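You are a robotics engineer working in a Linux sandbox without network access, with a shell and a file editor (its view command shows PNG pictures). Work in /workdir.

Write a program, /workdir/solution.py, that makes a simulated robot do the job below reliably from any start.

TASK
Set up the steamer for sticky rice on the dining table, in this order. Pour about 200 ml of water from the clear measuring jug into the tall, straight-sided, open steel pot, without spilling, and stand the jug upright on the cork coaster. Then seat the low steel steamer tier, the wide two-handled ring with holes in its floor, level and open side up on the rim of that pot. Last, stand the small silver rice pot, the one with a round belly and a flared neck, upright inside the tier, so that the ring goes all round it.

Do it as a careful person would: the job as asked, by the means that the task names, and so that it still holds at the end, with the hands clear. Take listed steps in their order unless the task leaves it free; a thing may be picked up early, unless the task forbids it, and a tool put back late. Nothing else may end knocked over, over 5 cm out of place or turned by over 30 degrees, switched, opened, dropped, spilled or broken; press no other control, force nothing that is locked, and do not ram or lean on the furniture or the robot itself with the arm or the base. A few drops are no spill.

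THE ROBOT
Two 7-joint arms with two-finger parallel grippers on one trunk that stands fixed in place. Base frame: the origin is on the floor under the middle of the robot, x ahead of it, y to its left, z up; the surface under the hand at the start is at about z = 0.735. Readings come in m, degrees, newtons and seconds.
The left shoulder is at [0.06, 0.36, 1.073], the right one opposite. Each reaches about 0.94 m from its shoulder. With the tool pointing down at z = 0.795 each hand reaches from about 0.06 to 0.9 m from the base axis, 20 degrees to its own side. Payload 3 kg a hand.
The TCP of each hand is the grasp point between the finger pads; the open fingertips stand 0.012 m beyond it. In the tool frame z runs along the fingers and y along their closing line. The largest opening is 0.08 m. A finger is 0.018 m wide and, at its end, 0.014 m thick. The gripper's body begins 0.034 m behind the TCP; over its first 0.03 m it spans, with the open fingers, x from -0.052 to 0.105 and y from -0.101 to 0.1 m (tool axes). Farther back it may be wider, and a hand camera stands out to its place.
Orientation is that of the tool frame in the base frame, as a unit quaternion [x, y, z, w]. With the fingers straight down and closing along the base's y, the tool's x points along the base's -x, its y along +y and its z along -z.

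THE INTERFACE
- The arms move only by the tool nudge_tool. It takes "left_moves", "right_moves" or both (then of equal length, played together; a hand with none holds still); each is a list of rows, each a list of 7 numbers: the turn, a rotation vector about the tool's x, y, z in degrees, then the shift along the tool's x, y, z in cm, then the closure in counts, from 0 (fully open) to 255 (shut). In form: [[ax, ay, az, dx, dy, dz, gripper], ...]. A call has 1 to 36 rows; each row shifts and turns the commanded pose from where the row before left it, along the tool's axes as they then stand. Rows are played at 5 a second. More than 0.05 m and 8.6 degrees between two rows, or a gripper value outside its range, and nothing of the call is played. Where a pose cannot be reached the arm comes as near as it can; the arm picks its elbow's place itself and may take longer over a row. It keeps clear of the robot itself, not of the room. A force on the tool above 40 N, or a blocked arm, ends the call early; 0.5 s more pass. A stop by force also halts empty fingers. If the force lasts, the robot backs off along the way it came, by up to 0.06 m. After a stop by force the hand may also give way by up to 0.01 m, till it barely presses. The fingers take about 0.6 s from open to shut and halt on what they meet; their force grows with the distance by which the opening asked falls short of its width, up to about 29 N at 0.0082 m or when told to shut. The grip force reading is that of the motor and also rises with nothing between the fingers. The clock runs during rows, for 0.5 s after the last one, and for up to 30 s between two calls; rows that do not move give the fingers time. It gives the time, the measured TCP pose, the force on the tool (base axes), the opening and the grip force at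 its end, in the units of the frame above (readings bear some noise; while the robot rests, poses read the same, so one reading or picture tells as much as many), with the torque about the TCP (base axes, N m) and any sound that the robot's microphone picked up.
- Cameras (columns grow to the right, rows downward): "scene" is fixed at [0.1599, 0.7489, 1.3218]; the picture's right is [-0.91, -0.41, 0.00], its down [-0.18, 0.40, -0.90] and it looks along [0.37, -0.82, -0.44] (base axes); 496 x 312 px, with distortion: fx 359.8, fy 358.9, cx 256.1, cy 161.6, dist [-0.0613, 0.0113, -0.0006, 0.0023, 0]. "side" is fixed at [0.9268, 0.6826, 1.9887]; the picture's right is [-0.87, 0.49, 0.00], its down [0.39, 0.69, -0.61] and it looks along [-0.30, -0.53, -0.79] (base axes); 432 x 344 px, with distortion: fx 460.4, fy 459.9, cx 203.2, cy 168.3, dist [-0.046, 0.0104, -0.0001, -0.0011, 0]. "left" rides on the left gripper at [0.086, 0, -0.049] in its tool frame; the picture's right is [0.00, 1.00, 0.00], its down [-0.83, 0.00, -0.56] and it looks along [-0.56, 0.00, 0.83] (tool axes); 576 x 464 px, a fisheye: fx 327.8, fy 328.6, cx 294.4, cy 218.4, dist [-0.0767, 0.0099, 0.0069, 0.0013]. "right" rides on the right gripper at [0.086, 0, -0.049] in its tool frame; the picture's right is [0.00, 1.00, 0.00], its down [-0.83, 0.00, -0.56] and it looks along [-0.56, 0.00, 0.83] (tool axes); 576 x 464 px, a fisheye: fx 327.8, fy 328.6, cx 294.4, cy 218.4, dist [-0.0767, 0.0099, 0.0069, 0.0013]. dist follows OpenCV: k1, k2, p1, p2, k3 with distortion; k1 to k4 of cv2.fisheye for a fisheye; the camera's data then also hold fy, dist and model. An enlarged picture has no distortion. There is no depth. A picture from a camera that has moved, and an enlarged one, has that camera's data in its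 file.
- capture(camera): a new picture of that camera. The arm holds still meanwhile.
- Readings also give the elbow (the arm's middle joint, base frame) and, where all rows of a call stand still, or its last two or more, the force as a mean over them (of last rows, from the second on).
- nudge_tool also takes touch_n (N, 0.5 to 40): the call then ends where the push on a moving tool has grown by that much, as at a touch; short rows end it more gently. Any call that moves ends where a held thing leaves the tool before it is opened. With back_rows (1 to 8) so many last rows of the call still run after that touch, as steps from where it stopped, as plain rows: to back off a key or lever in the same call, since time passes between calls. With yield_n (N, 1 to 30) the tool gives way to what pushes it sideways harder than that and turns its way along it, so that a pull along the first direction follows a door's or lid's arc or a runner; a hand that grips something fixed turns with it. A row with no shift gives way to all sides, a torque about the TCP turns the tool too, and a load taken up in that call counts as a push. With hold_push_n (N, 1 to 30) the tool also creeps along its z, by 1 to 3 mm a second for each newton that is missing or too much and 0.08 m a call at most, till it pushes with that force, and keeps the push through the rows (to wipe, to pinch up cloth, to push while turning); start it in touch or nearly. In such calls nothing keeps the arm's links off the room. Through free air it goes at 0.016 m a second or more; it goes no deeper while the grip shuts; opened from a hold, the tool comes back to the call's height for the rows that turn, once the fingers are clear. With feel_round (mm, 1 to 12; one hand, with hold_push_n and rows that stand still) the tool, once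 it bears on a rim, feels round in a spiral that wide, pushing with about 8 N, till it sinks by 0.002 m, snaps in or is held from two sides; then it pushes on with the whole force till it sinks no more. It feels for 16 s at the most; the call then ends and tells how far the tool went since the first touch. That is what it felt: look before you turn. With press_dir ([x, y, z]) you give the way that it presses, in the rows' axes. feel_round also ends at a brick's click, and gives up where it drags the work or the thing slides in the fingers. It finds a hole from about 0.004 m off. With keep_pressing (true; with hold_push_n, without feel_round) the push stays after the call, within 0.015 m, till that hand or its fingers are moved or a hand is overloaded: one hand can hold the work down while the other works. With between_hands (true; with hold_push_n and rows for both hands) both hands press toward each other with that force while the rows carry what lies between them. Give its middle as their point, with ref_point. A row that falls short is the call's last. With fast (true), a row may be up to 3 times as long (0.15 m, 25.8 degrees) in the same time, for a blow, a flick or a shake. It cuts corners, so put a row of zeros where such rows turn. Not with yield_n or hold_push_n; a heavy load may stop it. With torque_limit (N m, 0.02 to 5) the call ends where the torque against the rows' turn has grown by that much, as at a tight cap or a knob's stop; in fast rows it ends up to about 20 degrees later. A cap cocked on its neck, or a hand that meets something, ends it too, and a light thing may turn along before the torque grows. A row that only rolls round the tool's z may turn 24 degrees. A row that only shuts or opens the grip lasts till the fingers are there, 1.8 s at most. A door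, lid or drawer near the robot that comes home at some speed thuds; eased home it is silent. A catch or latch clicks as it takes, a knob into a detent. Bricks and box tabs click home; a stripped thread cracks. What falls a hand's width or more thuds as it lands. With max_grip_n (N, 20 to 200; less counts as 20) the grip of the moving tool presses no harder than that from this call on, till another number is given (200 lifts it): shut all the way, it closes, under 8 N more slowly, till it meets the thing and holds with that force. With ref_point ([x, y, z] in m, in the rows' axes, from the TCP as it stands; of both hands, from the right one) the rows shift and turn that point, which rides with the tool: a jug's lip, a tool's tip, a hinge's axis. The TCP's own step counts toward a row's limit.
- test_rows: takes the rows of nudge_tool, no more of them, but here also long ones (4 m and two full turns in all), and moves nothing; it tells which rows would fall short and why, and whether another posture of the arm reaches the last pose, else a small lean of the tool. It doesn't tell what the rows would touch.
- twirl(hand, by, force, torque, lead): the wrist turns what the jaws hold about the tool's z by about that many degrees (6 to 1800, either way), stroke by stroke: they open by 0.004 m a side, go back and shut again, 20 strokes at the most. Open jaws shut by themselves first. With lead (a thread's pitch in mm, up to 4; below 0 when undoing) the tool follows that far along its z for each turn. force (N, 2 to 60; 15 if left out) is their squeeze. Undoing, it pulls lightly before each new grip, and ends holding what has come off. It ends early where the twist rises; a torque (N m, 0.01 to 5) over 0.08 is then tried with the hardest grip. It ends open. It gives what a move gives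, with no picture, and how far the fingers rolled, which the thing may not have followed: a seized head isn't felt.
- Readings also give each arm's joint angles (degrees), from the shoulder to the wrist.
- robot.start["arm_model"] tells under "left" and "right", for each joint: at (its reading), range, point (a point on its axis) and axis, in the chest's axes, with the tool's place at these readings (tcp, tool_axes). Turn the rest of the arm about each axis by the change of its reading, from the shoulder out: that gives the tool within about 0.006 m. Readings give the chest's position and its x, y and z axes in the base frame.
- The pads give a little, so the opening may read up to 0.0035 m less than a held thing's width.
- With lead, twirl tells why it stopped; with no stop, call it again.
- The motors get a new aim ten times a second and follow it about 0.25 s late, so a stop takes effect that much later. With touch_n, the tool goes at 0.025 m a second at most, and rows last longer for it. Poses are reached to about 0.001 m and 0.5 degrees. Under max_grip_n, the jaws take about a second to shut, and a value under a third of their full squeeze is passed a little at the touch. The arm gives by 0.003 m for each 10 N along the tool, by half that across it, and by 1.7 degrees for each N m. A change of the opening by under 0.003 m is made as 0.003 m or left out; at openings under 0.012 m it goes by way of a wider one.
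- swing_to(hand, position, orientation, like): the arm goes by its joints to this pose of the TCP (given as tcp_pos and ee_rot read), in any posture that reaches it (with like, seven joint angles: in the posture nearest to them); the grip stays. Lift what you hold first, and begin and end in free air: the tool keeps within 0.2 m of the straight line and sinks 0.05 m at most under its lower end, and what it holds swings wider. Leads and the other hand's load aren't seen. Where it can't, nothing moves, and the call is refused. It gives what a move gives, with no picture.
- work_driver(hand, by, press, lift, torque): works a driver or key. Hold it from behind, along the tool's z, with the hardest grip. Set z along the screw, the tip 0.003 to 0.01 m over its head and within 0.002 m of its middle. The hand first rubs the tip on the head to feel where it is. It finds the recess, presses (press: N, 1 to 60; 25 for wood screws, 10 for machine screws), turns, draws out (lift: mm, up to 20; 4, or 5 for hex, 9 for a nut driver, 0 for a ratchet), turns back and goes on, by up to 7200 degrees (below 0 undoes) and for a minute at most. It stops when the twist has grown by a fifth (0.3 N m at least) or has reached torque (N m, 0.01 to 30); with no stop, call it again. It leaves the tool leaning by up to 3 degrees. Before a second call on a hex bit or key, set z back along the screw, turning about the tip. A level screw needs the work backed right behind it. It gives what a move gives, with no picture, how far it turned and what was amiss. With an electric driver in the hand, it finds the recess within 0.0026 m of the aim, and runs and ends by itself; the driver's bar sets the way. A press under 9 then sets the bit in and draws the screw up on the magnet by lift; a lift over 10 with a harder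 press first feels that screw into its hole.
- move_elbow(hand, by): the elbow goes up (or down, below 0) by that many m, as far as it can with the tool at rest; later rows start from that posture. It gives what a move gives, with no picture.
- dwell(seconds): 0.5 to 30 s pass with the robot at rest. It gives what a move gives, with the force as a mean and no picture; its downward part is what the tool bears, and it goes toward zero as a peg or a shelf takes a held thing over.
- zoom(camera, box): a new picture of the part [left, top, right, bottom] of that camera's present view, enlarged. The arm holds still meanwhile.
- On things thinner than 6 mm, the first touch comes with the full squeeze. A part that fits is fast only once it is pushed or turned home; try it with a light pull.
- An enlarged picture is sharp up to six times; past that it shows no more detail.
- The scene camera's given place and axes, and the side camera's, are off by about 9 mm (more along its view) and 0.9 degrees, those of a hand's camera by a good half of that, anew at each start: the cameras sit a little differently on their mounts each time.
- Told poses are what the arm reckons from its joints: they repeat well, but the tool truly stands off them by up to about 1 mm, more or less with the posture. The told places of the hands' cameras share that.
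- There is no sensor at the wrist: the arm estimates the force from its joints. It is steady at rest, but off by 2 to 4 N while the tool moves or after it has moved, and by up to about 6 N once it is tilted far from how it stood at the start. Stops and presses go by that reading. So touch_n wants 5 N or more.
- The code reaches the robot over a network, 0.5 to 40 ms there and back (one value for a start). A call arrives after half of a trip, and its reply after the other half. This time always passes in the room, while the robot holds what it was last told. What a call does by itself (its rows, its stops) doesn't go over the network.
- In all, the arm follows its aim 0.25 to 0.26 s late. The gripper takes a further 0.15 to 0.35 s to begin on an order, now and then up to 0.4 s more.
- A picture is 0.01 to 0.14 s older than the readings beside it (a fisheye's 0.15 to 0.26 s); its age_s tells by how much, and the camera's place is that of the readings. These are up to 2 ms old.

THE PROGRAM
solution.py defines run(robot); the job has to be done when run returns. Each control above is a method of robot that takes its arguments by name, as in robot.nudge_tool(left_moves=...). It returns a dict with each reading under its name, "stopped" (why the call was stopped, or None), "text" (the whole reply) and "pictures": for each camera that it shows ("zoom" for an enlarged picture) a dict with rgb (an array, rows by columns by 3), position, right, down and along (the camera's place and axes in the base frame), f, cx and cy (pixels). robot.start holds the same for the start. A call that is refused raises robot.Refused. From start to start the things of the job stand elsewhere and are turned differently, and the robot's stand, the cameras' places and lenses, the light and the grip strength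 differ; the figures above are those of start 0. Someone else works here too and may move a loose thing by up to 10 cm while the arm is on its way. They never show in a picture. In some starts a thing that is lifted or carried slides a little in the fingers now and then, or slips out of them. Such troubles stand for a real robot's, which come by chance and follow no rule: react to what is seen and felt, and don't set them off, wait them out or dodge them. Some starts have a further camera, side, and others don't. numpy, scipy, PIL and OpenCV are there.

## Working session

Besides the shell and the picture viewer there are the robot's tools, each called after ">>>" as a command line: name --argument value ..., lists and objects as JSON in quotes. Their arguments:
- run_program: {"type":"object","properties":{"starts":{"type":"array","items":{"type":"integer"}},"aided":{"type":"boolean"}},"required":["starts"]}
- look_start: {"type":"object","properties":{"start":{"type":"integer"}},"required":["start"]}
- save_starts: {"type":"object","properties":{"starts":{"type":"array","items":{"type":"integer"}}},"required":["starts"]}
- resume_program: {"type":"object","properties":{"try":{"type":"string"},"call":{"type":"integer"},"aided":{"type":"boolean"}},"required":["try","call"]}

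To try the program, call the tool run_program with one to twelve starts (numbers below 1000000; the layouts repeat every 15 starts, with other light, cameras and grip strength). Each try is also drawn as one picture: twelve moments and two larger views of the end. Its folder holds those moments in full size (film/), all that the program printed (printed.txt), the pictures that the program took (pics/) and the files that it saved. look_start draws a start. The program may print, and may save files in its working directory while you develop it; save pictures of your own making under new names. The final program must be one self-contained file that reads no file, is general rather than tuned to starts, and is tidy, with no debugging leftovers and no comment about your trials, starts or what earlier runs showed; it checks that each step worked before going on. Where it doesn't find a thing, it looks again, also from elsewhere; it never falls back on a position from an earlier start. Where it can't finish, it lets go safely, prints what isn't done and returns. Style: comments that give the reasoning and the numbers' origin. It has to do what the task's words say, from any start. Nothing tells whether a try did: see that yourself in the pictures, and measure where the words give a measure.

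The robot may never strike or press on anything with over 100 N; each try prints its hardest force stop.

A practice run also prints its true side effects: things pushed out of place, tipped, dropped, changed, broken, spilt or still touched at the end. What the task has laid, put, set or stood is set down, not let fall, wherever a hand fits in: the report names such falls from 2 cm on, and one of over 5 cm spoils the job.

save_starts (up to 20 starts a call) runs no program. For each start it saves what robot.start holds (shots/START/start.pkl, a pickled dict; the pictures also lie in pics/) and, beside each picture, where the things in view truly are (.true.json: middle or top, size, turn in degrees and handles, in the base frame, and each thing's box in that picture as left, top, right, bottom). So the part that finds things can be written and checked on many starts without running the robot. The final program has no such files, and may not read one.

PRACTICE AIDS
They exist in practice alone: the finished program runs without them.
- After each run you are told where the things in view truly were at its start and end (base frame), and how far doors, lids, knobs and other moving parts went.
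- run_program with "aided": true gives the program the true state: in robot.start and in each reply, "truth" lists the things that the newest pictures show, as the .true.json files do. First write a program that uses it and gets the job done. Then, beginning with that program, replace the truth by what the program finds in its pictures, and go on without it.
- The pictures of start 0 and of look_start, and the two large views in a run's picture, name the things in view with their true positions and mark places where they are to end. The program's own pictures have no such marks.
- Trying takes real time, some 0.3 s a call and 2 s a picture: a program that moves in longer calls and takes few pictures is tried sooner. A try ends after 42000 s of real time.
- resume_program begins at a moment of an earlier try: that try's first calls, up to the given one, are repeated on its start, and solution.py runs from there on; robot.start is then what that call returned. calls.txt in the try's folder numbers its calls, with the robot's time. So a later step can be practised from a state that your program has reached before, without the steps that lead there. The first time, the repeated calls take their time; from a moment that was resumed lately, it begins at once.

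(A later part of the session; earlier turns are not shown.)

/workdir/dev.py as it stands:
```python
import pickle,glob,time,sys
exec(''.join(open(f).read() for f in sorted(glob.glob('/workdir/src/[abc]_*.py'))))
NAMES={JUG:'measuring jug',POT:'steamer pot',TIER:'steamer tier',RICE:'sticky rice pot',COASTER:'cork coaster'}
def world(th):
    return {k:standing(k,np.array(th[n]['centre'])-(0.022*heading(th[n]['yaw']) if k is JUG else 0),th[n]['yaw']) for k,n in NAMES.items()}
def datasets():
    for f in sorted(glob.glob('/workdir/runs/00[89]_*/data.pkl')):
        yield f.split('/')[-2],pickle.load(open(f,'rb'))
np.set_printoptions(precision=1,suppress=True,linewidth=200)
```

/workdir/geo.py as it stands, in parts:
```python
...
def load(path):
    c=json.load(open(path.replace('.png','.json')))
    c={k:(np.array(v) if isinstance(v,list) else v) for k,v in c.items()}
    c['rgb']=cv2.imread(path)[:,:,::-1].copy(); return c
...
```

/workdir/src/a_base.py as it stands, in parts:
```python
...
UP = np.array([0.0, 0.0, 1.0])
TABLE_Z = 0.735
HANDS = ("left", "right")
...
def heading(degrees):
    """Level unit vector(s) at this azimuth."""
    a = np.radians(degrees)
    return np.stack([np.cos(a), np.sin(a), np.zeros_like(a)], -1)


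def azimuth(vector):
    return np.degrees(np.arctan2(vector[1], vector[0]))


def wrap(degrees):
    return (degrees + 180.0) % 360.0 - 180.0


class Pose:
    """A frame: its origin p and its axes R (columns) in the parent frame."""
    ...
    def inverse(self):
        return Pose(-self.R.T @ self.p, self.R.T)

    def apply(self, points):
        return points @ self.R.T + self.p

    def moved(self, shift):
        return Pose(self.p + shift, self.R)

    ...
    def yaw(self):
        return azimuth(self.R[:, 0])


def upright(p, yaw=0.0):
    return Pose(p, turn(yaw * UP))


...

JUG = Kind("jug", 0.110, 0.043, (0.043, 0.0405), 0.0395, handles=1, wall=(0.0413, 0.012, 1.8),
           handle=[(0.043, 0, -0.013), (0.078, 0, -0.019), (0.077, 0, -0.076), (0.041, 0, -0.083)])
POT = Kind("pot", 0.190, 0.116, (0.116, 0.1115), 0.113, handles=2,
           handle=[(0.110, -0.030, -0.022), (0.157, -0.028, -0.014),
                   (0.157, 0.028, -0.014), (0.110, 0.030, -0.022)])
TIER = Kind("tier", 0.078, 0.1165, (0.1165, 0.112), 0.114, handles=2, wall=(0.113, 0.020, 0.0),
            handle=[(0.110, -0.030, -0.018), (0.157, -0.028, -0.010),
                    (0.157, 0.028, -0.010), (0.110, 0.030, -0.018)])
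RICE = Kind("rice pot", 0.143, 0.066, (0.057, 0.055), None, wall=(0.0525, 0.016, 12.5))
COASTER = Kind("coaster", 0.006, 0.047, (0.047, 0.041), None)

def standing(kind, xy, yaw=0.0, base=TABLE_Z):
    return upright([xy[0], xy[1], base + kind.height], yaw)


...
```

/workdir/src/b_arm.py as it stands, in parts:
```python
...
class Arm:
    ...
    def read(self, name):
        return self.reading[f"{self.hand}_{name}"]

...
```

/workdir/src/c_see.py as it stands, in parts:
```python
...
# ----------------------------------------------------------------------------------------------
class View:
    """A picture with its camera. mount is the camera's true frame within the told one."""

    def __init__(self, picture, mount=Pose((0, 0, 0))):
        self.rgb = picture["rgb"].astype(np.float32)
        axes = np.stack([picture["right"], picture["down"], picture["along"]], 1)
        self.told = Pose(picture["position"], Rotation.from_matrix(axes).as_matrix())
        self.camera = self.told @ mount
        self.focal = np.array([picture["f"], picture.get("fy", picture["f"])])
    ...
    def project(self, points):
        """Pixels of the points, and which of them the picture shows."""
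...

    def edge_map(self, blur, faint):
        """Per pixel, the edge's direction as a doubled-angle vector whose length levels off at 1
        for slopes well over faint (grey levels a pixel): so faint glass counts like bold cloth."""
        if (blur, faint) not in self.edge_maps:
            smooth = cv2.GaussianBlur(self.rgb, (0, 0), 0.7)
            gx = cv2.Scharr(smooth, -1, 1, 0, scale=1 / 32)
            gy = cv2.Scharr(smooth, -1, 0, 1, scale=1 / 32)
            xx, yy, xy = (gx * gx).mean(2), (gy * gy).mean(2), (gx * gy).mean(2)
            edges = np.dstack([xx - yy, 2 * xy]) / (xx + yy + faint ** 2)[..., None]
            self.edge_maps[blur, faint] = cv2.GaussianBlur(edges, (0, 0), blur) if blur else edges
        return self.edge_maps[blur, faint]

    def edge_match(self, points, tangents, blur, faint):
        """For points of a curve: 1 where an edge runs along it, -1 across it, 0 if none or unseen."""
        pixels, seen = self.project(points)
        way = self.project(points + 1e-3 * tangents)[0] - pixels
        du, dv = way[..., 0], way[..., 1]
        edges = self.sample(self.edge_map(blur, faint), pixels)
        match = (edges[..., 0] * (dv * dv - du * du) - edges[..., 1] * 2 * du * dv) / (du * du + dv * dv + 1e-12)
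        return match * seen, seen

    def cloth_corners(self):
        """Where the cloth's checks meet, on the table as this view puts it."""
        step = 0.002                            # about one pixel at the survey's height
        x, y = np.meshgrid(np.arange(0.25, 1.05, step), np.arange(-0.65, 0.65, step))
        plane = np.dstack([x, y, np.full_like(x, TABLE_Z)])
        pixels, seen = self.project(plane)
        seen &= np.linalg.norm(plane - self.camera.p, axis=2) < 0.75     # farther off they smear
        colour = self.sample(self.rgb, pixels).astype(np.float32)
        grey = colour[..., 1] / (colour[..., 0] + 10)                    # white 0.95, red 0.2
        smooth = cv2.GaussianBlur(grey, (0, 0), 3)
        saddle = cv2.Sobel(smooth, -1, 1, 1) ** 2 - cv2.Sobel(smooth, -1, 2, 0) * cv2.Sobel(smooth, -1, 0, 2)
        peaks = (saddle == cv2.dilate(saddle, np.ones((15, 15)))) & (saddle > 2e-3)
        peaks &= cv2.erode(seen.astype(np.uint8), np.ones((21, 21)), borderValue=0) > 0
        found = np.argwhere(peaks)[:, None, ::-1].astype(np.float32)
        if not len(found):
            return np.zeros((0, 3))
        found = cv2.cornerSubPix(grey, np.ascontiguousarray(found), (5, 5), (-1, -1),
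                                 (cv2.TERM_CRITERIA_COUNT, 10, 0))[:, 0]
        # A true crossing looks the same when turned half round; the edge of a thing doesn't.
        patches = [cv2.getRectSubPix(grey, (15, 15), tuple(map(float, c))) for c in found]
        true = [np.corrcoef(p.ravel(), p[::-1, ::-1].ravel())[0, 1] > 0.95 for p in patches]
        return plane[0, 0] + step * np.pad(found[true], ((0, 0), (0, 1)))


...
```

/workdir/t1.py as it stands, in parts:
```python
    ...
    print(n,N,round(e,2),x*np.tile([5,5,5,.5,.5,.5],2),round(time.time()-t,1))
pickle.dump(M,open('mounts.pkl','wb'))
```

```bash
cd /workdir; cat > t2.py <<'E'
from dev import *
M=pickle.load(open('mounts.pkl','rb'))
A=np.arange(0,360,4.)
def circ(v,c,r,faint=25,near=False):
    pts=c+r*heading(A); m,s=v.edge_match(pts,heading(A+90),0,faint)
    if near: s=s&(((v.camera.p-pts)*heading(A)).sum(1)>0.0)
    return (m*s).sum()/max(s.sum(),1)
data=list(datasets())
for k,tags,dz,rs,near,faint in [(POT,['C','D'],0,np.arange(.108,.119,.0005),0,25),(POT,['start'],-.19,np.arange(.108,.119,.0005),1,25),(TIER,['tier_hover','tier_near'],0,np.arange(.108,.119,.0005),0,25),(TIER,['start','C'],-.078,np.arange(.108,.119,.0005),1,25),
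   (RICE,['rice pot_hover','rice pot_near'],0,np.arange(.052,.061,.0005),0,25),(JUG,['jugtop_zoom'],0,np.arange(.037,.046,.0005),0,5),(JUG,['B_zoom','jug_near'],-.11,np.arange(.034,.043,.0005),1,5),(COASTER,['B_zoom','jugtop_zoom'],0,np.arange(.038,.049,.0005),0,25)]:
    prof=[];offs=[]
    for n,D in data:
        W=world(D['truth'])
        for tag in tags:
            for h,p in D[tag].items():
                if n.endswith('22') and k is TIER and tag.startswith('tier'): continue
                v=View(p,Pose(*M[n][h])); c=W[k].p+dz*UP
                if v.project(c+rs[0]*heading(A))[1].mean()<0.6: continue
                if not near:
                    f=lambda x:-sum(circ(v,c+[x[0],x[1],0],r,faint) for r in k.rim)
                    g=[(f((a,b)),a,b) for a in np.arange(-.003,.0031,.001) for b in np.arange(-.003,.0031,.001)]
                    x=min(g)[1:]; x=minimize(f,x,method='Nelder-Mead',options=dict(initial_simplex=np.array(x)+[[0,0],[.0005,0],[0,.0005]],xatol=5e-5)).x
                    offs.append(x); c=c+[x[0],x[1],0]
                prof.append([circ(v,c,r,faint,near) for r in rs])
    print(k.name,tags,dz,len(prof),'off mean/std',(1000*np.mean(offs,0),1000*np.std(offs,0)) if offs else '')
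    print('  '+' '.join('%.1f:%d'%(1000*r,100*p) for r,p in zip(rs,np.mean(prof,0))))
E
python3 t2.py
```

```text
pot ['C', 'D'] 0 38 off mean/std (array([-0.4, -0.8]), array([0.8, 1.4]))
  108.0:4 108.5:7 109.0:12 109.5:19 110.0:28 110.5:37 111.0:45 111.5:51 112.0:52 112.5:50 113.0:46 113.5:41 114.0:37 114.5:35 115.0:34 115.5:33 116.0:33 116.5:31 117.0:29 117.5:26 118.0:22 118.5:18
pot ['start'] -0.19 20 off mean/std 
  108.0:1 108.5:1 109.0:2 109.5:2 110.0:3 110.5:4 111.0:5 111.5:6 112.0:7 112.5:8 113.0:8 113.5:9 114.0:8 114.5:7 115.0:6 115.5:5 116.0:4 116.5:3 117.0:2 117.5:1 118.0:0 118.5:0
tier ['tier_hover', 'tier_near'] 0 9 off mean/std (array([ 0.4, -0.6]), array([0.7, 1.5]))
  108.0:0 108.5:0 109.0:1 109.5:2 110.0:4 110.5:7 111.0:11 111.5:16 112.0:21 112.5:23 113.0:22 113.5:19 114.0:17 114.5:14 115.0:14 115.5:17 116.0:20 116.5:22 117.0:22 117.5:20 118.0:16 118.5:13
tier ['start', 'C'] -0.078 30 off mean/std 
  108.0:2 108.5:2 109.0:2 109.5:2 110.0:2 110.5:2 111.0:3 111.5:3 112.0:4 112.5:5 113.0:5 113.5:6 114.0:6 114.5:6 115.0:6 115.5:5 116.0:4 116.5:4 117.0:3 117.5:2 118.0:1 118.5:1
rice pot ['rice pot_hover', 'rice pot_near'] 0 20 off mean/std (array([0.9, 0.1]), array([1.2, 1.1]))
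  52.0:5 52.5:7 53.0:9 53.5:13 54.0:18 54.5:26 55.0:29 55.5:23 56.0:16 56.5:16 57.0:15 57.5:9 58.0:4 58.5:1 59.0:1 59.5:0 60.0:0 60.5:0
jug ['jugtop_zoom'] 0 10 off mean/std (array([-0.1,  1.7]), array([1.1, 1.3]))
  37.0:5 37.5:2 38.0:2 38.5:2 39.0:3 39.5:8 40.0:19 40.5:25 41.0:20 41.5:17 42.0:17 42.5:24 43.0:36 43.5:39 44.0:29 44.5:20 45.0:18 45.5:16
jug ['B_zoom', 'jug_near'] -0.11 30 off mean/std 
  34.0:17 34.5:20 35.0:22 35.5:23 36.0:23 36.5:22 37.0:21 37.5:21 38.0:21 38.5:22 39.0:23 39.5:23 40.0:21 40.5:18 41.0:15 41.5:13 42.0:11 42.5:8
coaster ['B_zoom', 'jugtop_zoom'] 0 17 off mean/std (array([1., 1.]), array([0.6, 0.7]))
  38.0:1 38.5:7 39.0:17 39.5:19 40.0:14 40.5:18 41.0:18 41.5:7 42.0:1 42.5:0 43.0:0 43.5:0 44.0:0 44.5:0 45.0:1 45.5:6 46.0:15 46.5:22 47.0:19 47.5:10 48.0:6 48.5:4 49.0:4
```

```bash
cd /workdir; python3 - <<'E'
s=open('src/a_base.py').read()
s=s.replace('(0.043, 0.0405), 0.0395','(0.0433, 0.0405), 0.0395').replace('(0.116, 0.1115), 0.113,','(0.116, 0.112), 0.1135,').replace('(0.1165, 0.112), 0.114','(0.1167, 0.1125), 0.114').replace('(0.047, 0.041)','(0.0467, 0.040)')
open('src/a_base.py','w').write(s)
s=open('src/c_see.py').read()
old=s[s.index('    def edge_map('):s.index('    def edge_match(')]
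new='''    def edge_map(self, blur, faint):
        if (blur, faint) not in self.edge_maps:
            self.edge_maps[blur, faint] = edge_field(self.rgb, blur, faint)
        return self.edge_maps[blur, faint]

    def plan_view(self, z):
        """The picture redrawn on the table's grid, as if all it shows lay at height z."""
        pixels, seen = self.project(GRID + z * UP)
        return cv2.remap(self.rgb, pixels.astype(np.float32), None, cv2.INTER_LINEAR), seen

'''
s=s.replace(old,new)
s=s.replace('''class View:''','''GRID_STEP = 0.002                               # about one pixel from the survey's height
GRID = np.dstack(np.meshgrid(np.arange(0.2, 1.05, GRID_STEP), np.arange(-0.7, 0.7, GRID_STEP), [0.0]))


def edge_field(rgb, blur, faint):
    """Per pixel, the edge's direction as a doubled-angle vector whose length levels off at 1 for
    slopes well over faint (grey levels a pixel): so a glass edge can count like the bold cloth."""
    smooth = cv2.GaussianBlur(rgb, (0, 0), 0.7)
    gx = cv2.Scharr(smooth, -1, 1, 0, scale=1 / 32)
    gy = cv2.Scharr(smooth, -1, 0, 1, scale=1 / 32)
    xx, yy, xy = (gx * gx).mean(2), (gy * gy).mean(2), (gx * gy).mean(2)
    edges = np.dstack([xx - yy, 2 * xy]) / (xx + yy + faint ** 2)[..., None]
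    return cv2.GaussianBlur(edges, (0, 0), blur) if blur else edges


class View:''',1)
old=s[s.index('        step = 0.002   '):s.index('        grey = colour')]
new='''        colour, seen = self.plan_view(TABLE_Z)
        seen &= np.linalg.norm(GRID + TABLE_Z * UP - self.camera.p, axis=2) < 0.75   # farther off they smear
'''
s=s.replace(old,new).replace('return plane[0, 0] + step * np.pad','return GRID[0, 0] + TABLE_Z * UP + GRID_STEP * np.pad')
open('src/c_see.py','w').write(s)
E
cat > t3.py <<'E'
from dev import *
M=pickle.load(open('mounts.pkl','rb'))
def ring_map(views,z,radius,faint):
    n=int(radius/GRID_STEP)+3
    u,v=np.meshgrid(np.arange(-n,n+1),np.arange(-n,n+1))
    ring=np.exp(-0.5*(np.hypot(u,v)-radius/GRID_STEP)**2/0.7**2); ring/=ring.sum(); a=2*np.arctan2(v,u)
    E=0;S=0
    for view in views:
        c,seen=view.plan_view(z); E=E+edge_field(c,0,faint)*seen[...,None]; S=S+seen.astype(np.float32)
    return (cv2.filter2D(E[...,0],-1,ring*np.cos(a))+cv2.filter2D(E[...,1],-1,ring*np.sin(a)))/(cv2.filter2D(S,-1,ring)+0.25*len(views))
def report(m,p):
    d=np.linalg.norm(GRID[...,:2]-p[:2],axis=2)
    o=np.where(d>0.03,m,-1); k=np.unravel_index(o.argmax(),o.shape)
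    return '%.2f/%.2f(%.2f %.2f)'%(m[d<0.006].max(),o.max(),*GRID[k][:2])
for n,D in datasets():
    W=world(D['truth']); t=time.time()
    views=[View(D[tag][h],Pose(*M[n][h])) for tag in ('start','C','D','B') for h in HANDS]
    out=[]
    for k,f in ((POT,8),(TIER,6),(RICE,8),(COASTER,6),(JUG,2)):
        m=ring_map(views,W[k].p[2],np.mean(k.rim) if k is not COASTER else k.radius,f); out.append(k.name+' '+report(m,W[k].p))
    w=np.max([ring_map(views,z,0.0385,2) for z in np.arange(0.785,0.825,0.005)],0)
    out.append('water '+report(w,W[JUG].p)); out.append('sum '+report(w+m,W[JUG].p))
    print(n[-2:],' '.join(out),round(time.time()-t))
E
python3 t3.py
```

```text
16 pot 0.54/0.09(0.73 0.17) tier 0.50/0.14(0.55 0.27) rice pot 0.46/0.12(0.72 -0.63) coaster 0.50/0.22(0.59 0.45) jug 0.30/0.41(0.51 0.28) water 0.46/0.28(0.50 0.27) sum 0.75/0.68(0.50 0.27) 6
18 pot 0.55/0.11(0.54 0.19) tier 0.52/0.13(0.55 -0.23) rice pot 0.48/0.11(0.68 -0.45) coaster 0.45/0.25(0.71 -0.52) jug 0.29/0.42(0.69 -0.52) water 0.40/0.32(0.48 0.22) sum 0.68/0.72(0.48 0.22) 7
20 pot 0.56/0.10(0.59 0.25) tier 0.50/0.13(0.55 0.22) rice pot 0.48/0.11(0.44 -0.61) coaster 0.47/0.23(0.71 -0.52) jug 0.34/0.44(0.70 -0.52) water 0.46/0.39(0.51 0.23) sum 0.78/0.76(0.51 0.24) 7
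17 pot 0.56/0.11(0.92 0.30) tier 0.50/0.13(0.78 -0.67) rice pot 0.45/0.23(0.55 -0.66) coaster 0.46/0.22(0.95 -0.35) jug 0.31/0.41(0.70 -0.42) water 0.42/0.31(0.71 -0.44) sum 0.72/0.57(0.70 -0.41) 7
21 pot 0.55/0.11(0.75 -0.67) tier 0.49/0.15(0.45 -0.29) rice pot 0.41/0.13(0.76 -0.66) coaster 0.48/0.22(0.71 -0.52) jug 0.31/0.43(0.69 -0.52) water 0.42/0.31(0.71 -0.53) sum 0.71/0.58(0.70 -0.51) 7
22 pot 0.57/0.10(1.01 0.01) tier 0.51/0.15(0.59 0.22) rice pot 0.49/0.11(0.85 -0.43) coaster 0.46/0.26(0.54 0.22) jug 0.36/0.41(0.74 -0.52) water 0.49/0.30(0.54 0.23) sum 0.82/0.68(0.54 0.23) 7
25 pot 0.56/0.09(0.73 -0.14) tier 0.48/0.12(0.47 -0.21) rice pot 0.46/0.14(0.54 0.26) coaster 0.48/0.19(0.41 0.21) jug 0.33/0.39(0.70 -0.47) water 0.42/0.30(0.51 0.27) sum 0.74/0.65(0.53 0.28) 7
26 pot 0.53/0.09(0.79 -0.61) tier 0.50/0.13(0.51 -0.18) rice pot 0.39/0.12(0.56 -0.17) coaster 0.45/0.26(1.02 -0.29) jug 0.33/0.39(0.74 -0.47) water 0.46/0.27(0.76 -0.50) sum 0.76/0.50(0.75 -0.46) 7
28 pot 0.58/0.10(0.48 0.22) tier 0.47/0.14(0.56 -0.19) rice pot 0.44/0.13(0.62 -0.45) coaster 0.46/0.21(0.66 -0.48) jug 0.27/0.49(0.65 -0.47) water 0.44/0.32(0.66 -0.49) sum 0.70/0.66(0.65 -0.47) 7
29 pot 0.58/0.10(0.74 -0.62) tier 0.50/0.11(0.52 -0.18) rice pot 0.46/0.12(0.54 0.23) coaster 0.47/0.21(0.71 -0.47) jug 0.32/0.43(0.70 -0.47) water 0.41/0.31(0.71 -0.49) sum 0.73/0.62(0.54 0.25) 7
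```

```bash
cd /workdir; cat > src/c_shape.py <<'E'
# ----------------------------------------------------------------------------------------------
# Finding the things: their known outlines are laid over the pictures' edges
# ----------------------------------------------------------------------------------------------
AROUND = np.arange(0.0, 360.0, 4.0)
FAINT = {JUG: 2.5, POT: 10.0, TIER: 6.0, RICE: 8.0, COASTER: 6.0}    # slope of each one's usual edge


def circle(radius, z=0.0):
    return radius * heading(AROUND) + z * UP, heading(AROUND + 90.0)


def body_edges(kind, eye):
    """Points and tangents, in the thing's frame, of the edges that a camera at eye sees."""
    parts = [circle(radius) for radius in kind.rim]
    if kind.foot:
        points, tangents = circle(kind.foot, -kind.height)
        facing = ((eye - points) * heading(AROUND)).sum(1) > 0
        parts.append((points[facing], tangents[facing]))
    if kind is JUG and np.hypot(*eye[:2]) > 1.5 * kind.radius:
        # Glass shows best where it is seen edge on: along the two lines of its silhouette.
        share = np.linspace(0.05, 0.95, 20)[:, None]
        radius = kind.radius + share * (kind.foot - kind.radius)
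        local = eye + share * kind.height * UP
        taper = (kind.radius - kind.foot) / kind.height
        spread = np.degrees(np.arccos(np.clip((radius + taper * local[:, 2:]) / np.hypot(*eye[:2]), -1, 1)))
        for sign in (-1, 1):
            points = radius * heading(azimuth(eye) + sign * spread[:, 0]) - share * kind.height * UP
            parts.append((points, np.tile(UP, (len(points), 1))))
    return np.vstack([p for p, _ in parts]), np.vstack([t for _, t in parts])


def handle_edges(kind, eye):
    """The same for the two sides of each 9 mm bar of its handles."""
    points = np.vstack(kind.bars)
    tangents = np.vstack([np.tile(bar[-1] - bar[0], (len(bar), 1)) for bar in kind.bars])
    across = np.cross(tangents, points - eye)
    across *= 0.0045 / np.linalg.norm(across, axis=1, keepdims=True)
    tangents /= np.linalg.norm(tangents, axis=1, keepdims=True)
    return np.vstack([points + across, points - across]), np.vstack([tangents, tangents])


def agreement(kind, pose, views, edges=body_edges, blur=0.0):
    """How well the pictures bear out the thing at this pose: about 0 by chance, 1 at best."""
    total, count = 0.0, 0.0
    for view in views:
        points, tangents = edges(kind, pose.inverse().apply(view.camera.p))
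        match, seen = view.edge_match(pose.apply(points), tangents @ pose.R.T, blur, FAINT[kind])
        total += match.sum()
        count += max(seen.sum(), 0.4 * len(seen))       # a glimpse of a short arc proves little
    return total / count


def best_fit(score, size):
    """The offsets (mm or degrees, from 0) that maximise score(offsets, blur), coarse to fine."""
    x = np.zeros(size)
    for blur, step in ((3.0, 3.0), (1.2, 1.0), (0.0, 0.5)):
        simplex = x + step * np.vstack([np.zeros(size), np.eye(size)])
        x = minimize(lambda y: -score(y, blur), x, method="Nelder-Mead",
                     options={"initial_simplex": simplex, "xatol": 0.05, "fatol": 1e-3}).x
    return x


def fit_standing(kind, pose, views):
    """Slide an upright thing's outline onto the pictures. Returns its pose and the agreement."""
    def place(x):
        return pose.moved([0.001 * x[0], 0.001 * x[1], 0])
    fitted = place(best_fit(lambda x, blur: agreement(kind, place(x), views, blur=blur), 2))
    return fitted, agreement(kind, fitted, views)


def fit_handles(kind, pose, views):
    """The upright pose turned so that its handles lie where the pictures show them."""
    if not kind.handles:
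        return pose
    turned = [upright(pose.p, yaw) for yaw in np.arange(0.0, 360.0 / kind.handles, 2.0)]
    return max(turned, key=lambda candidate: agreement(kind, candidate, views, handle_edges, 0.7))


def ring_map(kind, views, z, radius):
    """For each place on the grid: how well a level ring about it, at height z, follows the
    pictures' edges, times the share of its inside that has the thing's colour."""
    n = int(radius / GRID_STEP) + 3
    u, v = np.meshgrid(np.arange(-n, n + 1), np.arange(-n, n + 1))
    off = np.hypot(u, v) - radius / GRID_STEP
    ring, disc, twice = np.exp(-off ** 2), 1.0 * (off < -2), 2 * np.arctan2(v, u)
    edges = coloured = shown = 0
    for view in views:
        colour, seen = view.plan_view(z)
        red, green, blue = np.moveaxis(colour, 2, 0)
        if kind is COASTER:                     # cork is near (190, 150, 85)
            right = (green > 0.55 * red) & (green - blue > 0.12 * red)
        else:                                   # steel and water are pale; the red checks' share is 0.25
            right = np.minimum(green, blue) > 0.5 * red
        edges = edges + edge_field(colour, 0, FAINT[kind]) * seen[..., None]
        coloured, shown = coloured + (right & seen), shown + seen

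    def mean(image, kernel, weight=1.0):
        return cv2.filter2D(image.astype(np.float32), -1, weight * kernel / kernel.sum())
    follows = mean(edges[..., 0], ring, np.cos(twice)) + mean(edges[..., 1], ring, np.sin(twice))
    share = mean(coloured, disc) / (mean(shown, disc) + 1e-3)
    return follows / (mean(shown, ring) + 0.25 * len(views)) * share ** 2


def search(kind, views, others, near=None, base=TABLE_Z):
    """The best place for a thing that stands at height base: anywhere that the others leave free,
    or within 14 cm of near (things get moved by up to 10). Returns its pose and the agreement."""
    scores = ring_map(kind, views, base + kind.height, kind.rim[0] - 0.001)
    if kind is JUG:                             # the water's edge is plainer than the rim
        levels = np.arange(0.02, 0.09, 0.007)
        scores += np.max([ring_map(kind, views, base + level, 0.0385) for level in levels], 0)
    for other, pose in others.items():
        room = 0.9 * (other.radius + kind.radius) if COASTER not in (kind, other) else 0
        scores[np.linalg.norm(GRID[..., :2] - pose.p[:2], axis=2) < room] = -1
    if near is not None:
        scores[np.linalg.norm(GRID[..., :2] - near[:2], axis=2) > 0.14] = -1
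    place = GRID[np.unravel_index(scores.argmax(), scores.shape)]
    return (*fit_standing(kind, standing(kind, place, base=base), views), scores.max())


E
cat > t4.py <<'E'
from dev import *
M=pickle.load(open('mounts.pkl','rb'))
for n,D in datasets():
    W=world(D['truth']); t=time.time()
    V=lambda tags:[View(D[tag][h],Pose(*M[n][h])) for tag in tags for h in D[tag]]
    views=V(('start','C','D','B')); F={}; out=[]
    def rep(k,p,a,s,vs):
        e=1000*(p.p-W[k].p); r='%s %+.1f %+.1f a%.2f s%.2f'%(k.name[:3],e[0],e[1],a,s)
        if k.handles: r+=' y%+d'%(wrap((fit_handles(k,p,vs).yaw()-W[k].yaw())*k.handles)/k.handles)
        return r
    for k in (POT,TIER,RICE,COASTER,JUG):
        p,a,s=search(k,views,F); F[k]=p; out.append(rep(k,p,a,s,views))
    print(n[-2:],' | '.join(out),round(time.time()-t)); out=[]
    for k,tag in ((JUG,'jugtop_zoom'),(JUG,'jug_hover'),(JUG,'jug_near'),(TIER,'tier_hover'),(TIER,'tier_near'),(RICE,'rice pot_hover'),(RICE,'rice pot_near')):
        vs=V([tag]); p,a,s=search(k,vs,{q:v for q,v in F.items() if q is not k},F[k].p); out.append(rep(k,p,a,s,vs))
    print('    ',' | '.join(out))
E
python3 t4.py
```

```text
16 pot -0.2 +0.1 a0.59 s0.47 y+0 | tie -0.2 +0.8 a0.58 s0.47 y+0 | ric -0.2 +1.6 a0.57 s0.46 | coa +1.7 +1.9 a0.44 s0.50 | jug +1.9 +1.3 a0.40 s0.70 y+1 13
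     jug +2.4 +2.4 a0.46 s1.04 y+1 | jug -0.7 +5.0 a0.47 s0.75 y-3 | jug -0.5 +1.9 a0.37 s0.66 y-1 | tie +0.2 +0.3 a0.62 s0.54 y+0 | tie -0.3 +0.4 a0.55 s0.41 y-80 | ric +0.9 -0.7 a0.44 s0.45 | ric +1.8 -1.2 a0.43 s0.40
18 pot -1.0 +1.5 a0.62 s0.49 y+2 | tie -0.0 +1.7 a0.66 s0.50 y+0 | ric -1.5 +1.0 a0.55 s0.47 | coa +0.6 -0.8 a0.39 s0.46 | jug +2.0 +0.3 a0.39 s0.65 y+0 12
     jug +2.2 -0.6 a0.49 s1.01 y+1 | jug +2.2 +0.9 a0.53 s0.88 y+0 | jug -0.2 -1.7 a0.53 s0.83 y+1 | tie +1.2 +1.9 a0.64 s0.57 y+0 | tie +2.1 +1.9 a0.49 s0.37 y+4 | ric -1.8 +2.0 a0.54 s0.47 | ric +0.1 +2.3 a0.42 s0.44
20 pot -0.1 -0.0 a0.62 s0.50 y+0 | tie +0.9 +0.5 a0.57 s0.49 y+1 | ric -0.3 +1.0 a0.61 s0.48 | coa -0.2 +1.5 a0.44 s0.48 | jug +1.1 -2.9 a0.43 s0.74 y-2 12
     jug +1.5 -1.6 a0.49 s1.08 y-2 | jug -2.7 -2.3 a0.46 s0.86 y+2 | jug -2.4 -3.6 a0.41 s0.71 y+2 | tie -0.3 -0.4 a0.71 s0.62 y+1 | tie +0.1 -0.4 a0.60 s0.43 y+1 | ric +1.5 +0.7 a0.52 s0.45 | ric +1.3 +0.7 a0.50 s0.42
17 pot +0.4 -0.3 a0.61 s0.49 y+1 | tie +0.8 +0.5 a0.59 s0.50 y-1 | ric -0.7 +1.5 a0.50 s0.44 | coa -0.7 +1.9 a0.41 s0.44 | jug +1.5 +2.8 a0.41 s0.67 y-6 12
     jug -0.3 +4.2 a0.48 s1.09 y-2 | jug -2.2 +1.8 a0.51 s0.80 y-2 | jug +0.8 +1.6 a0.40 s0.78 y+0 | tie +0.5 +0.5 a0.61 s0.54 y+1 | tie +0.5 +1.6 a0.53 s0.39 y-1 | ric +0.9 -0.4 a0.62 s0.50 | ric +0.7 +0.1 a0.62 s0.44
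21 pot -0.8 +0.9 a0.61 s0.47 y+0 | tie +0.1 +1.6 a0.57 s0.49 y-1 | ric -1.4 +2.0 a0.45 s0.41 | coa -0.1 +2.7 a0.43 s0.50 | jug -1.5 +1.9 a0.42 s0.66 y-1 13
     jug -0.9 +0.5 a0.44 s0.90 y-1 | jug -3.7 +2.7 a0.53 s0.90 y-1 | jug -17.6 +117.6 a0.22 s0.69 y+123 | tie +0.1 +0.5 a0.72 s0.58 y-1 | tie +0.7 +0.3 a0.44 s0.36 y+3 | ric +0.5 -0.5 a0.45 s0.43 | ric +1.0 +0.1 a0.37 s0.32
22 pot -0.3 -0.5 a0.59 s0.50 y+2 | tie +0.1 +0.0 a0.60 s0.52 y+0 | ric -0.8 +0.9 a0.59 s0.49 | coa -0.4 +1.6 a0.42 s0.46 | jug +2.3 +0.8 a0.44 s0.77 y+2 13
     jug +0.1 +4.2 a0.48 s1.12 y-2 | jug -2.5 +2.1 a0.48 s0.76 y-117 | jug -4.5 +2.5 a0.39 s0.64 y-2 | tie -1.1 -0.1 a0.71 s0.63 y+0 | tie +26.4 -77.2 a0.62 s0.44 y-2 | ric +0.2 -1.7 a0.61 s0.52 | ric +0.2 -1.7 a0.59 s0.42
25 pot +0.3 +0.7 a0.60 s0.49 y+2 | tie +1.0 +1.8 a0.56 s0.47 y-1 | ric -0.9 +2.4 a0.58 s0.46 | coa -1.2 -0.1 a0.38 s0.48 | jug -0.8 +0.4 a0.41 s0.72 y+156 13
     jug +0.8 +0.8 a0.53 s1.08 y+0 | jug +0.1 -0.3 a0.46 s0.82 y+2 | jug +2.4 -0.5 a0.34 s0.57 y+106 | tie +0.6 +0.5 a0.73 s0.58 y-1 | tie +0.8 -0.2 a0.66 s0.41 y-89 | ric -0.2 -0.1 a0.48 s0.48 | ric +2.3 -0.4 a0.49 s0.45
26 pot -0.7 -0.2 a0.54 s0.46 y+2 | tie -0.1 +0.2 a0.57 s0.49 y+0 | ric -1.1 +1.4 a0.46 s0.39 | coa -0.7 +1.7 a0.41 s0.46 | jug +1.2 +0.9 a0.43 s0.71 y+2 13
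     jug -0.0 +3.8 a0.46 s1.04 y-2 | jug +1.5 +2.1 a0.44 s0.81 y-18 | jug +1.9 +1.5 a0.39 s0.71 y+4 | tie +0.4 +1.2 a0.61 s0.57 y+0 | tie +1.3 +1.1 a0.51 s0.43 y-68 | ric +0.4 -0.3 a0.43 s0.41 | ric +1.1 +0.4 a0.56 s0.46
28 pot -0.4 +0.0 a0.62 s0.50 y+2 | tie +0.0 +0.1 a0.58 s0.45 y+0 | ric -1.5 +1.3 a0.49 s0.44 | coa -0.8 +1.9 a0.42 s0.47 | jug +1.2 +0.5 a0.36 s0.64 y+0 13
     jug +1.0 +1.4 a0.50 s1.02 y+0 | jug +3.0 +0.6 a0.45 s0.88 y-2 | jug -0.4 -0.7 a0.41 s0.68 y+0 | tie +0.5 -0.3 a0.63 s0.60 y+0 | tie +0.6 -0.0 a0.65 s0.43 y-69 | ric +1.0 +1.1 a0.45 s0.44 | ric +1.7 -0.6 a0.57 s0.47
29 pot +0.7 +0.9 a0.61 s0.50 y+2 | tie +0.9 +0.9 a0.61 s0.49 y-1 | ric -0.8 +3.5 a0.56 s0.46 | coa -1.2 +2.4 a0.39 s0.46 | jug -0.6 +1.3 a0.39 s0.68 y+0 13
     jug +1.1 +2.9 a0.38 s1.02 y+0 | jug +0.0 +0.4 a0.40 s0.74 y+0 | jug -2.5 -2.2 a0.41 s0.62 y+0 | tie +1.0 -0.1 a0.64 s0.62 y+1 | tie +0.4 +0.1 a0.51 s0.40 y+71 | ric +2.2 -0.3 a0.43 s0.39 | ric +2.5 -1.0 a0.56 s0.46
```

```bash
cd /workdir; ls; ls src runs | head -80; cat src/a_base.py
```

```text
dev.py
ex1.py
ex2.py
ex3.py
ex4.py
ex5.py
ex6.py
ex7.py
geo.py
lib0.py
mont.py
mounts.pkl
pics
proj0.py
runs
shots
solution.py
src
start0
t1.py
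t2.py
t3.py
t4.py
tab.py
v
runs:
002_start0
003_start8
004_start0
005_start0
005_start11
005_start4
005_start8
005_start9
006_start9
007_start0
007_start9
008_start16
008_start18
008_start20
009_start17
009_start21
009_start22
009_start25
009_start26
009_start28
009_start29

src:
a_base.py
b_arm.py
c_see.py
c_shape.py
import cv2
import numpy as np
from scipy.optimize import brentq, least_squares, minimize
from scipy.spatial.transform import Rotation

# ----------------------------------------------------------------------------------------------
# The robot (figures from its data sheet) and the things (measured in rectified close pictures)
# ----------------------------------------------------------------------------------------------
UP = np.array([0.0, 0.0, 1.0])
TABLE_Z = 0.735
HANDS = ("left", "right")
SIDE = {"left": 1, "right": -1}
SHOULDER = {hand: np.array([0.06, 0.36 * SIDE[hand], 1.073]) for hand in HANDS}
TOOL_DOWN = np.diag([-1.0, 1.0, -1.0])          # fingers down, camera toward the robot
CAMERA_ON_TOOL = np.array([0.086, 0.0, -0.049])
CAMERA_PITCH = 34.2                             # degrees between the tool's z and the camera's view
ROW_S, MAX_ROWS = 0.2, 36
OPEN, SHUT = 0, 255
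AJAR = 120                                      # 42 mm: 19 mm of play on each side of a thin wall


class Failure(Exception):
    """A step could not be done; the text says why."""


def turn(vector):
    """Rotation matrix of a rotation vector in degrees."""
    return Rotation.from_rotvec(vector, degrees=True).as_matrix()


def heading(degrees):
    """Level unit vector(s) at this azimuth."""
    a = np.radians(degrees)
    return np.stack([np.cos(a), np.sin(a), np.zeros_like(a)], -1)


def azimuth(vector):
    return np.degrees(np.arctan2(vector[1], vector[0]))


def wrap(degrees):
    return (degrees + 180.0) % 360.0 - 180.0


class Pose:
    """A frame: its origin p and its axes R (columns) in the parent frame."""

    def __init__(self, p, R=np.eye(3)):
        self.p, self.R = np.array(p, float), R

    def __matmul__(self, other):
        return Pose(self.p + self.R @ other.p, self.R @ other.R)

    def inverse(self):
        return Pose(-self.R.T @ self.p, self.R.T)

    def apply(self, points):
        return points @ self.R.T + self.p

    def moved(self, shift):
        return Pose(self.p + shift, self.R)

    def at_height(self, z):
        return Pose([self.p[0], self.p[1], z], self.R)

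    def tilt(self):
        """Degrees between the frame's z and the vertical."""
        return np.degrees(np.arccos(np.clip(abs(self.R[2, 2]), 0, 1)))

    def yaw(self):
        return azimuth(self.R[:, 0])


def upright(p, yaw=0.0):
    return Pose(p, turn(yaw * UP))


def box_points(x0, x1, y0, y1, z0, z1):
    """Points about 1 cm apart on the faces of a box."""
    axes = [np.linspace(a, b, int((b - a) / 0.011) + 2) for a, b in ((x0, x1), (y0, y1), (z0, z1))]
    grid = np.stack(np.meshgrid(*axes, indexing="ij"), -1)
    face = np.ones(grid.shape[:3], bool)
    face[1:-1, 1:-1, 1:-1] = False
    return grid[face]


def tube_points(radius, z0, z1):
    """Points about 1 cm apart on the side of a cylinder about z."""
    ring = radius * heading(np.linspace(0, 360, int(2 * np.pi * radius / 0.011), endpoint=False))
    return np.vstack([ring + z * UP for z in np.linspace(z0, z1, int((z1 - z0) / 0.011) + 2)])


# The hand in the tool frame: body, camera with its stalk, the block opposite it, and the wrist.
HAND_POINTS = np.vstack([box_points(-0.032, 0.032, -0.101, 0.101, -0.11, -0.034),
                         box_points(0.03, 0.105, -0.02, 0.02, -0.11, -0.03),
                         box_points(-0.055, -0.03, -0.02, 0.02, -0.075, -0.034),
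                         tube_points(0.06, -0.26, -0.11)])
FINGER_POINTS = box_points(-0.009, 0.009, -0.036, 0.036, -0.034, 0.012)


class Kind:
    """The shape of a round thing. Its frame lies in the middle of its top, x toward a handle."""

    def __init__(self, name, height, radius, rim, foot, handle=(), handles=0, wall=None):
        self.name, self.height = name, height
        self.radius = radius                    # of the widest part of the body
        self.rim = rim                          # radii of the edges seen on its top
        self.foot = foot                        # radius of its lowest visible edge
        self.wall = wall                        # pinch: radius, depth under the rim, flare in degrees
        corners = np.reshape(handle, (-1, 3))   # along the middle of the handle's bar
        bar = [np.linspace(a, b, 6) for a, b in zip(corners, corners[1:])]
        self.bars = [b @ turn(180 * k * UP).T for k in range(handles) for b in bar]
        self.handles = handles
        self.points = np.vstack([tube_points(radius, -height, 0), *self.bars])


JUG = Kind("jug", 0.110, 0.043, (0.0433, 0.0405), 0.0395, handles=1, wall=(0.0413, 0.012, 1.8),
           handle=[(0.043, 0, -0.013), (0.078, 0, -0.019), (0.077, 0, -0.076), (0.041, 0, -0.083)])
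POT = Kind("pot", 0.190, 0.116, (0.116, 0.112), 0.1135, handles=2,
           handle=[(0.110, -0.030, -0.022), (0.157, -0.028, -0.014),
                   (0.157, 0.028, -0.014), (0.110, 0.030, -0.022)])
TIER = Kind("tier", 0.078, 0.1165, (0.1167, 0.1125), 0.114, handles=2, wall=(0.113, 0.020, 0.0),
            handle=[(0.110, -0.030, -0.018), (0.157, -0.028, -0.010),
                    (0.157, 0.028, -0.010), (0.110, 0.030, -0.018)])
RICE = Kind("rice pot", 0.143, 0.066, (0.057, 0.055), None, wall=(0.0525, 0.016, 12.5))
COASTER = Kind("coaster", 0.006, 0.047, (0.0467, 0.040), None)


def standing(kind, xy, yaw=0.0, base=TABLE_Z):
    return upright([xy[0], xy[1], base + kind.height], yaw)


def clearance(points, things):
    """Least distance of the points from the things, taken as solid right down to the table."""
    least = 0.1
    for kind, pose in things.items():
        local = pose.inverse().apply(points)
        gap = np.hypot(local[:, 0], local[:, 1]) - kind.radius
        distance = np.hypot(np.maximum(gap, 0), np.maximum(local[:, 2], 0))
        least = min(least, distance.min())
        near = local[distance < 0.08]
        if kind.bars and len(near):
            offset = near[:, None] - np.vstack(kind.bars)
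            offset[..., 2] = np.maximum(offset[..., 2], 0)
            least = min(least, np.linalg.norm(offset, axis=2).min() - 0.005)    # bars are 1 cm thick
    return least
```

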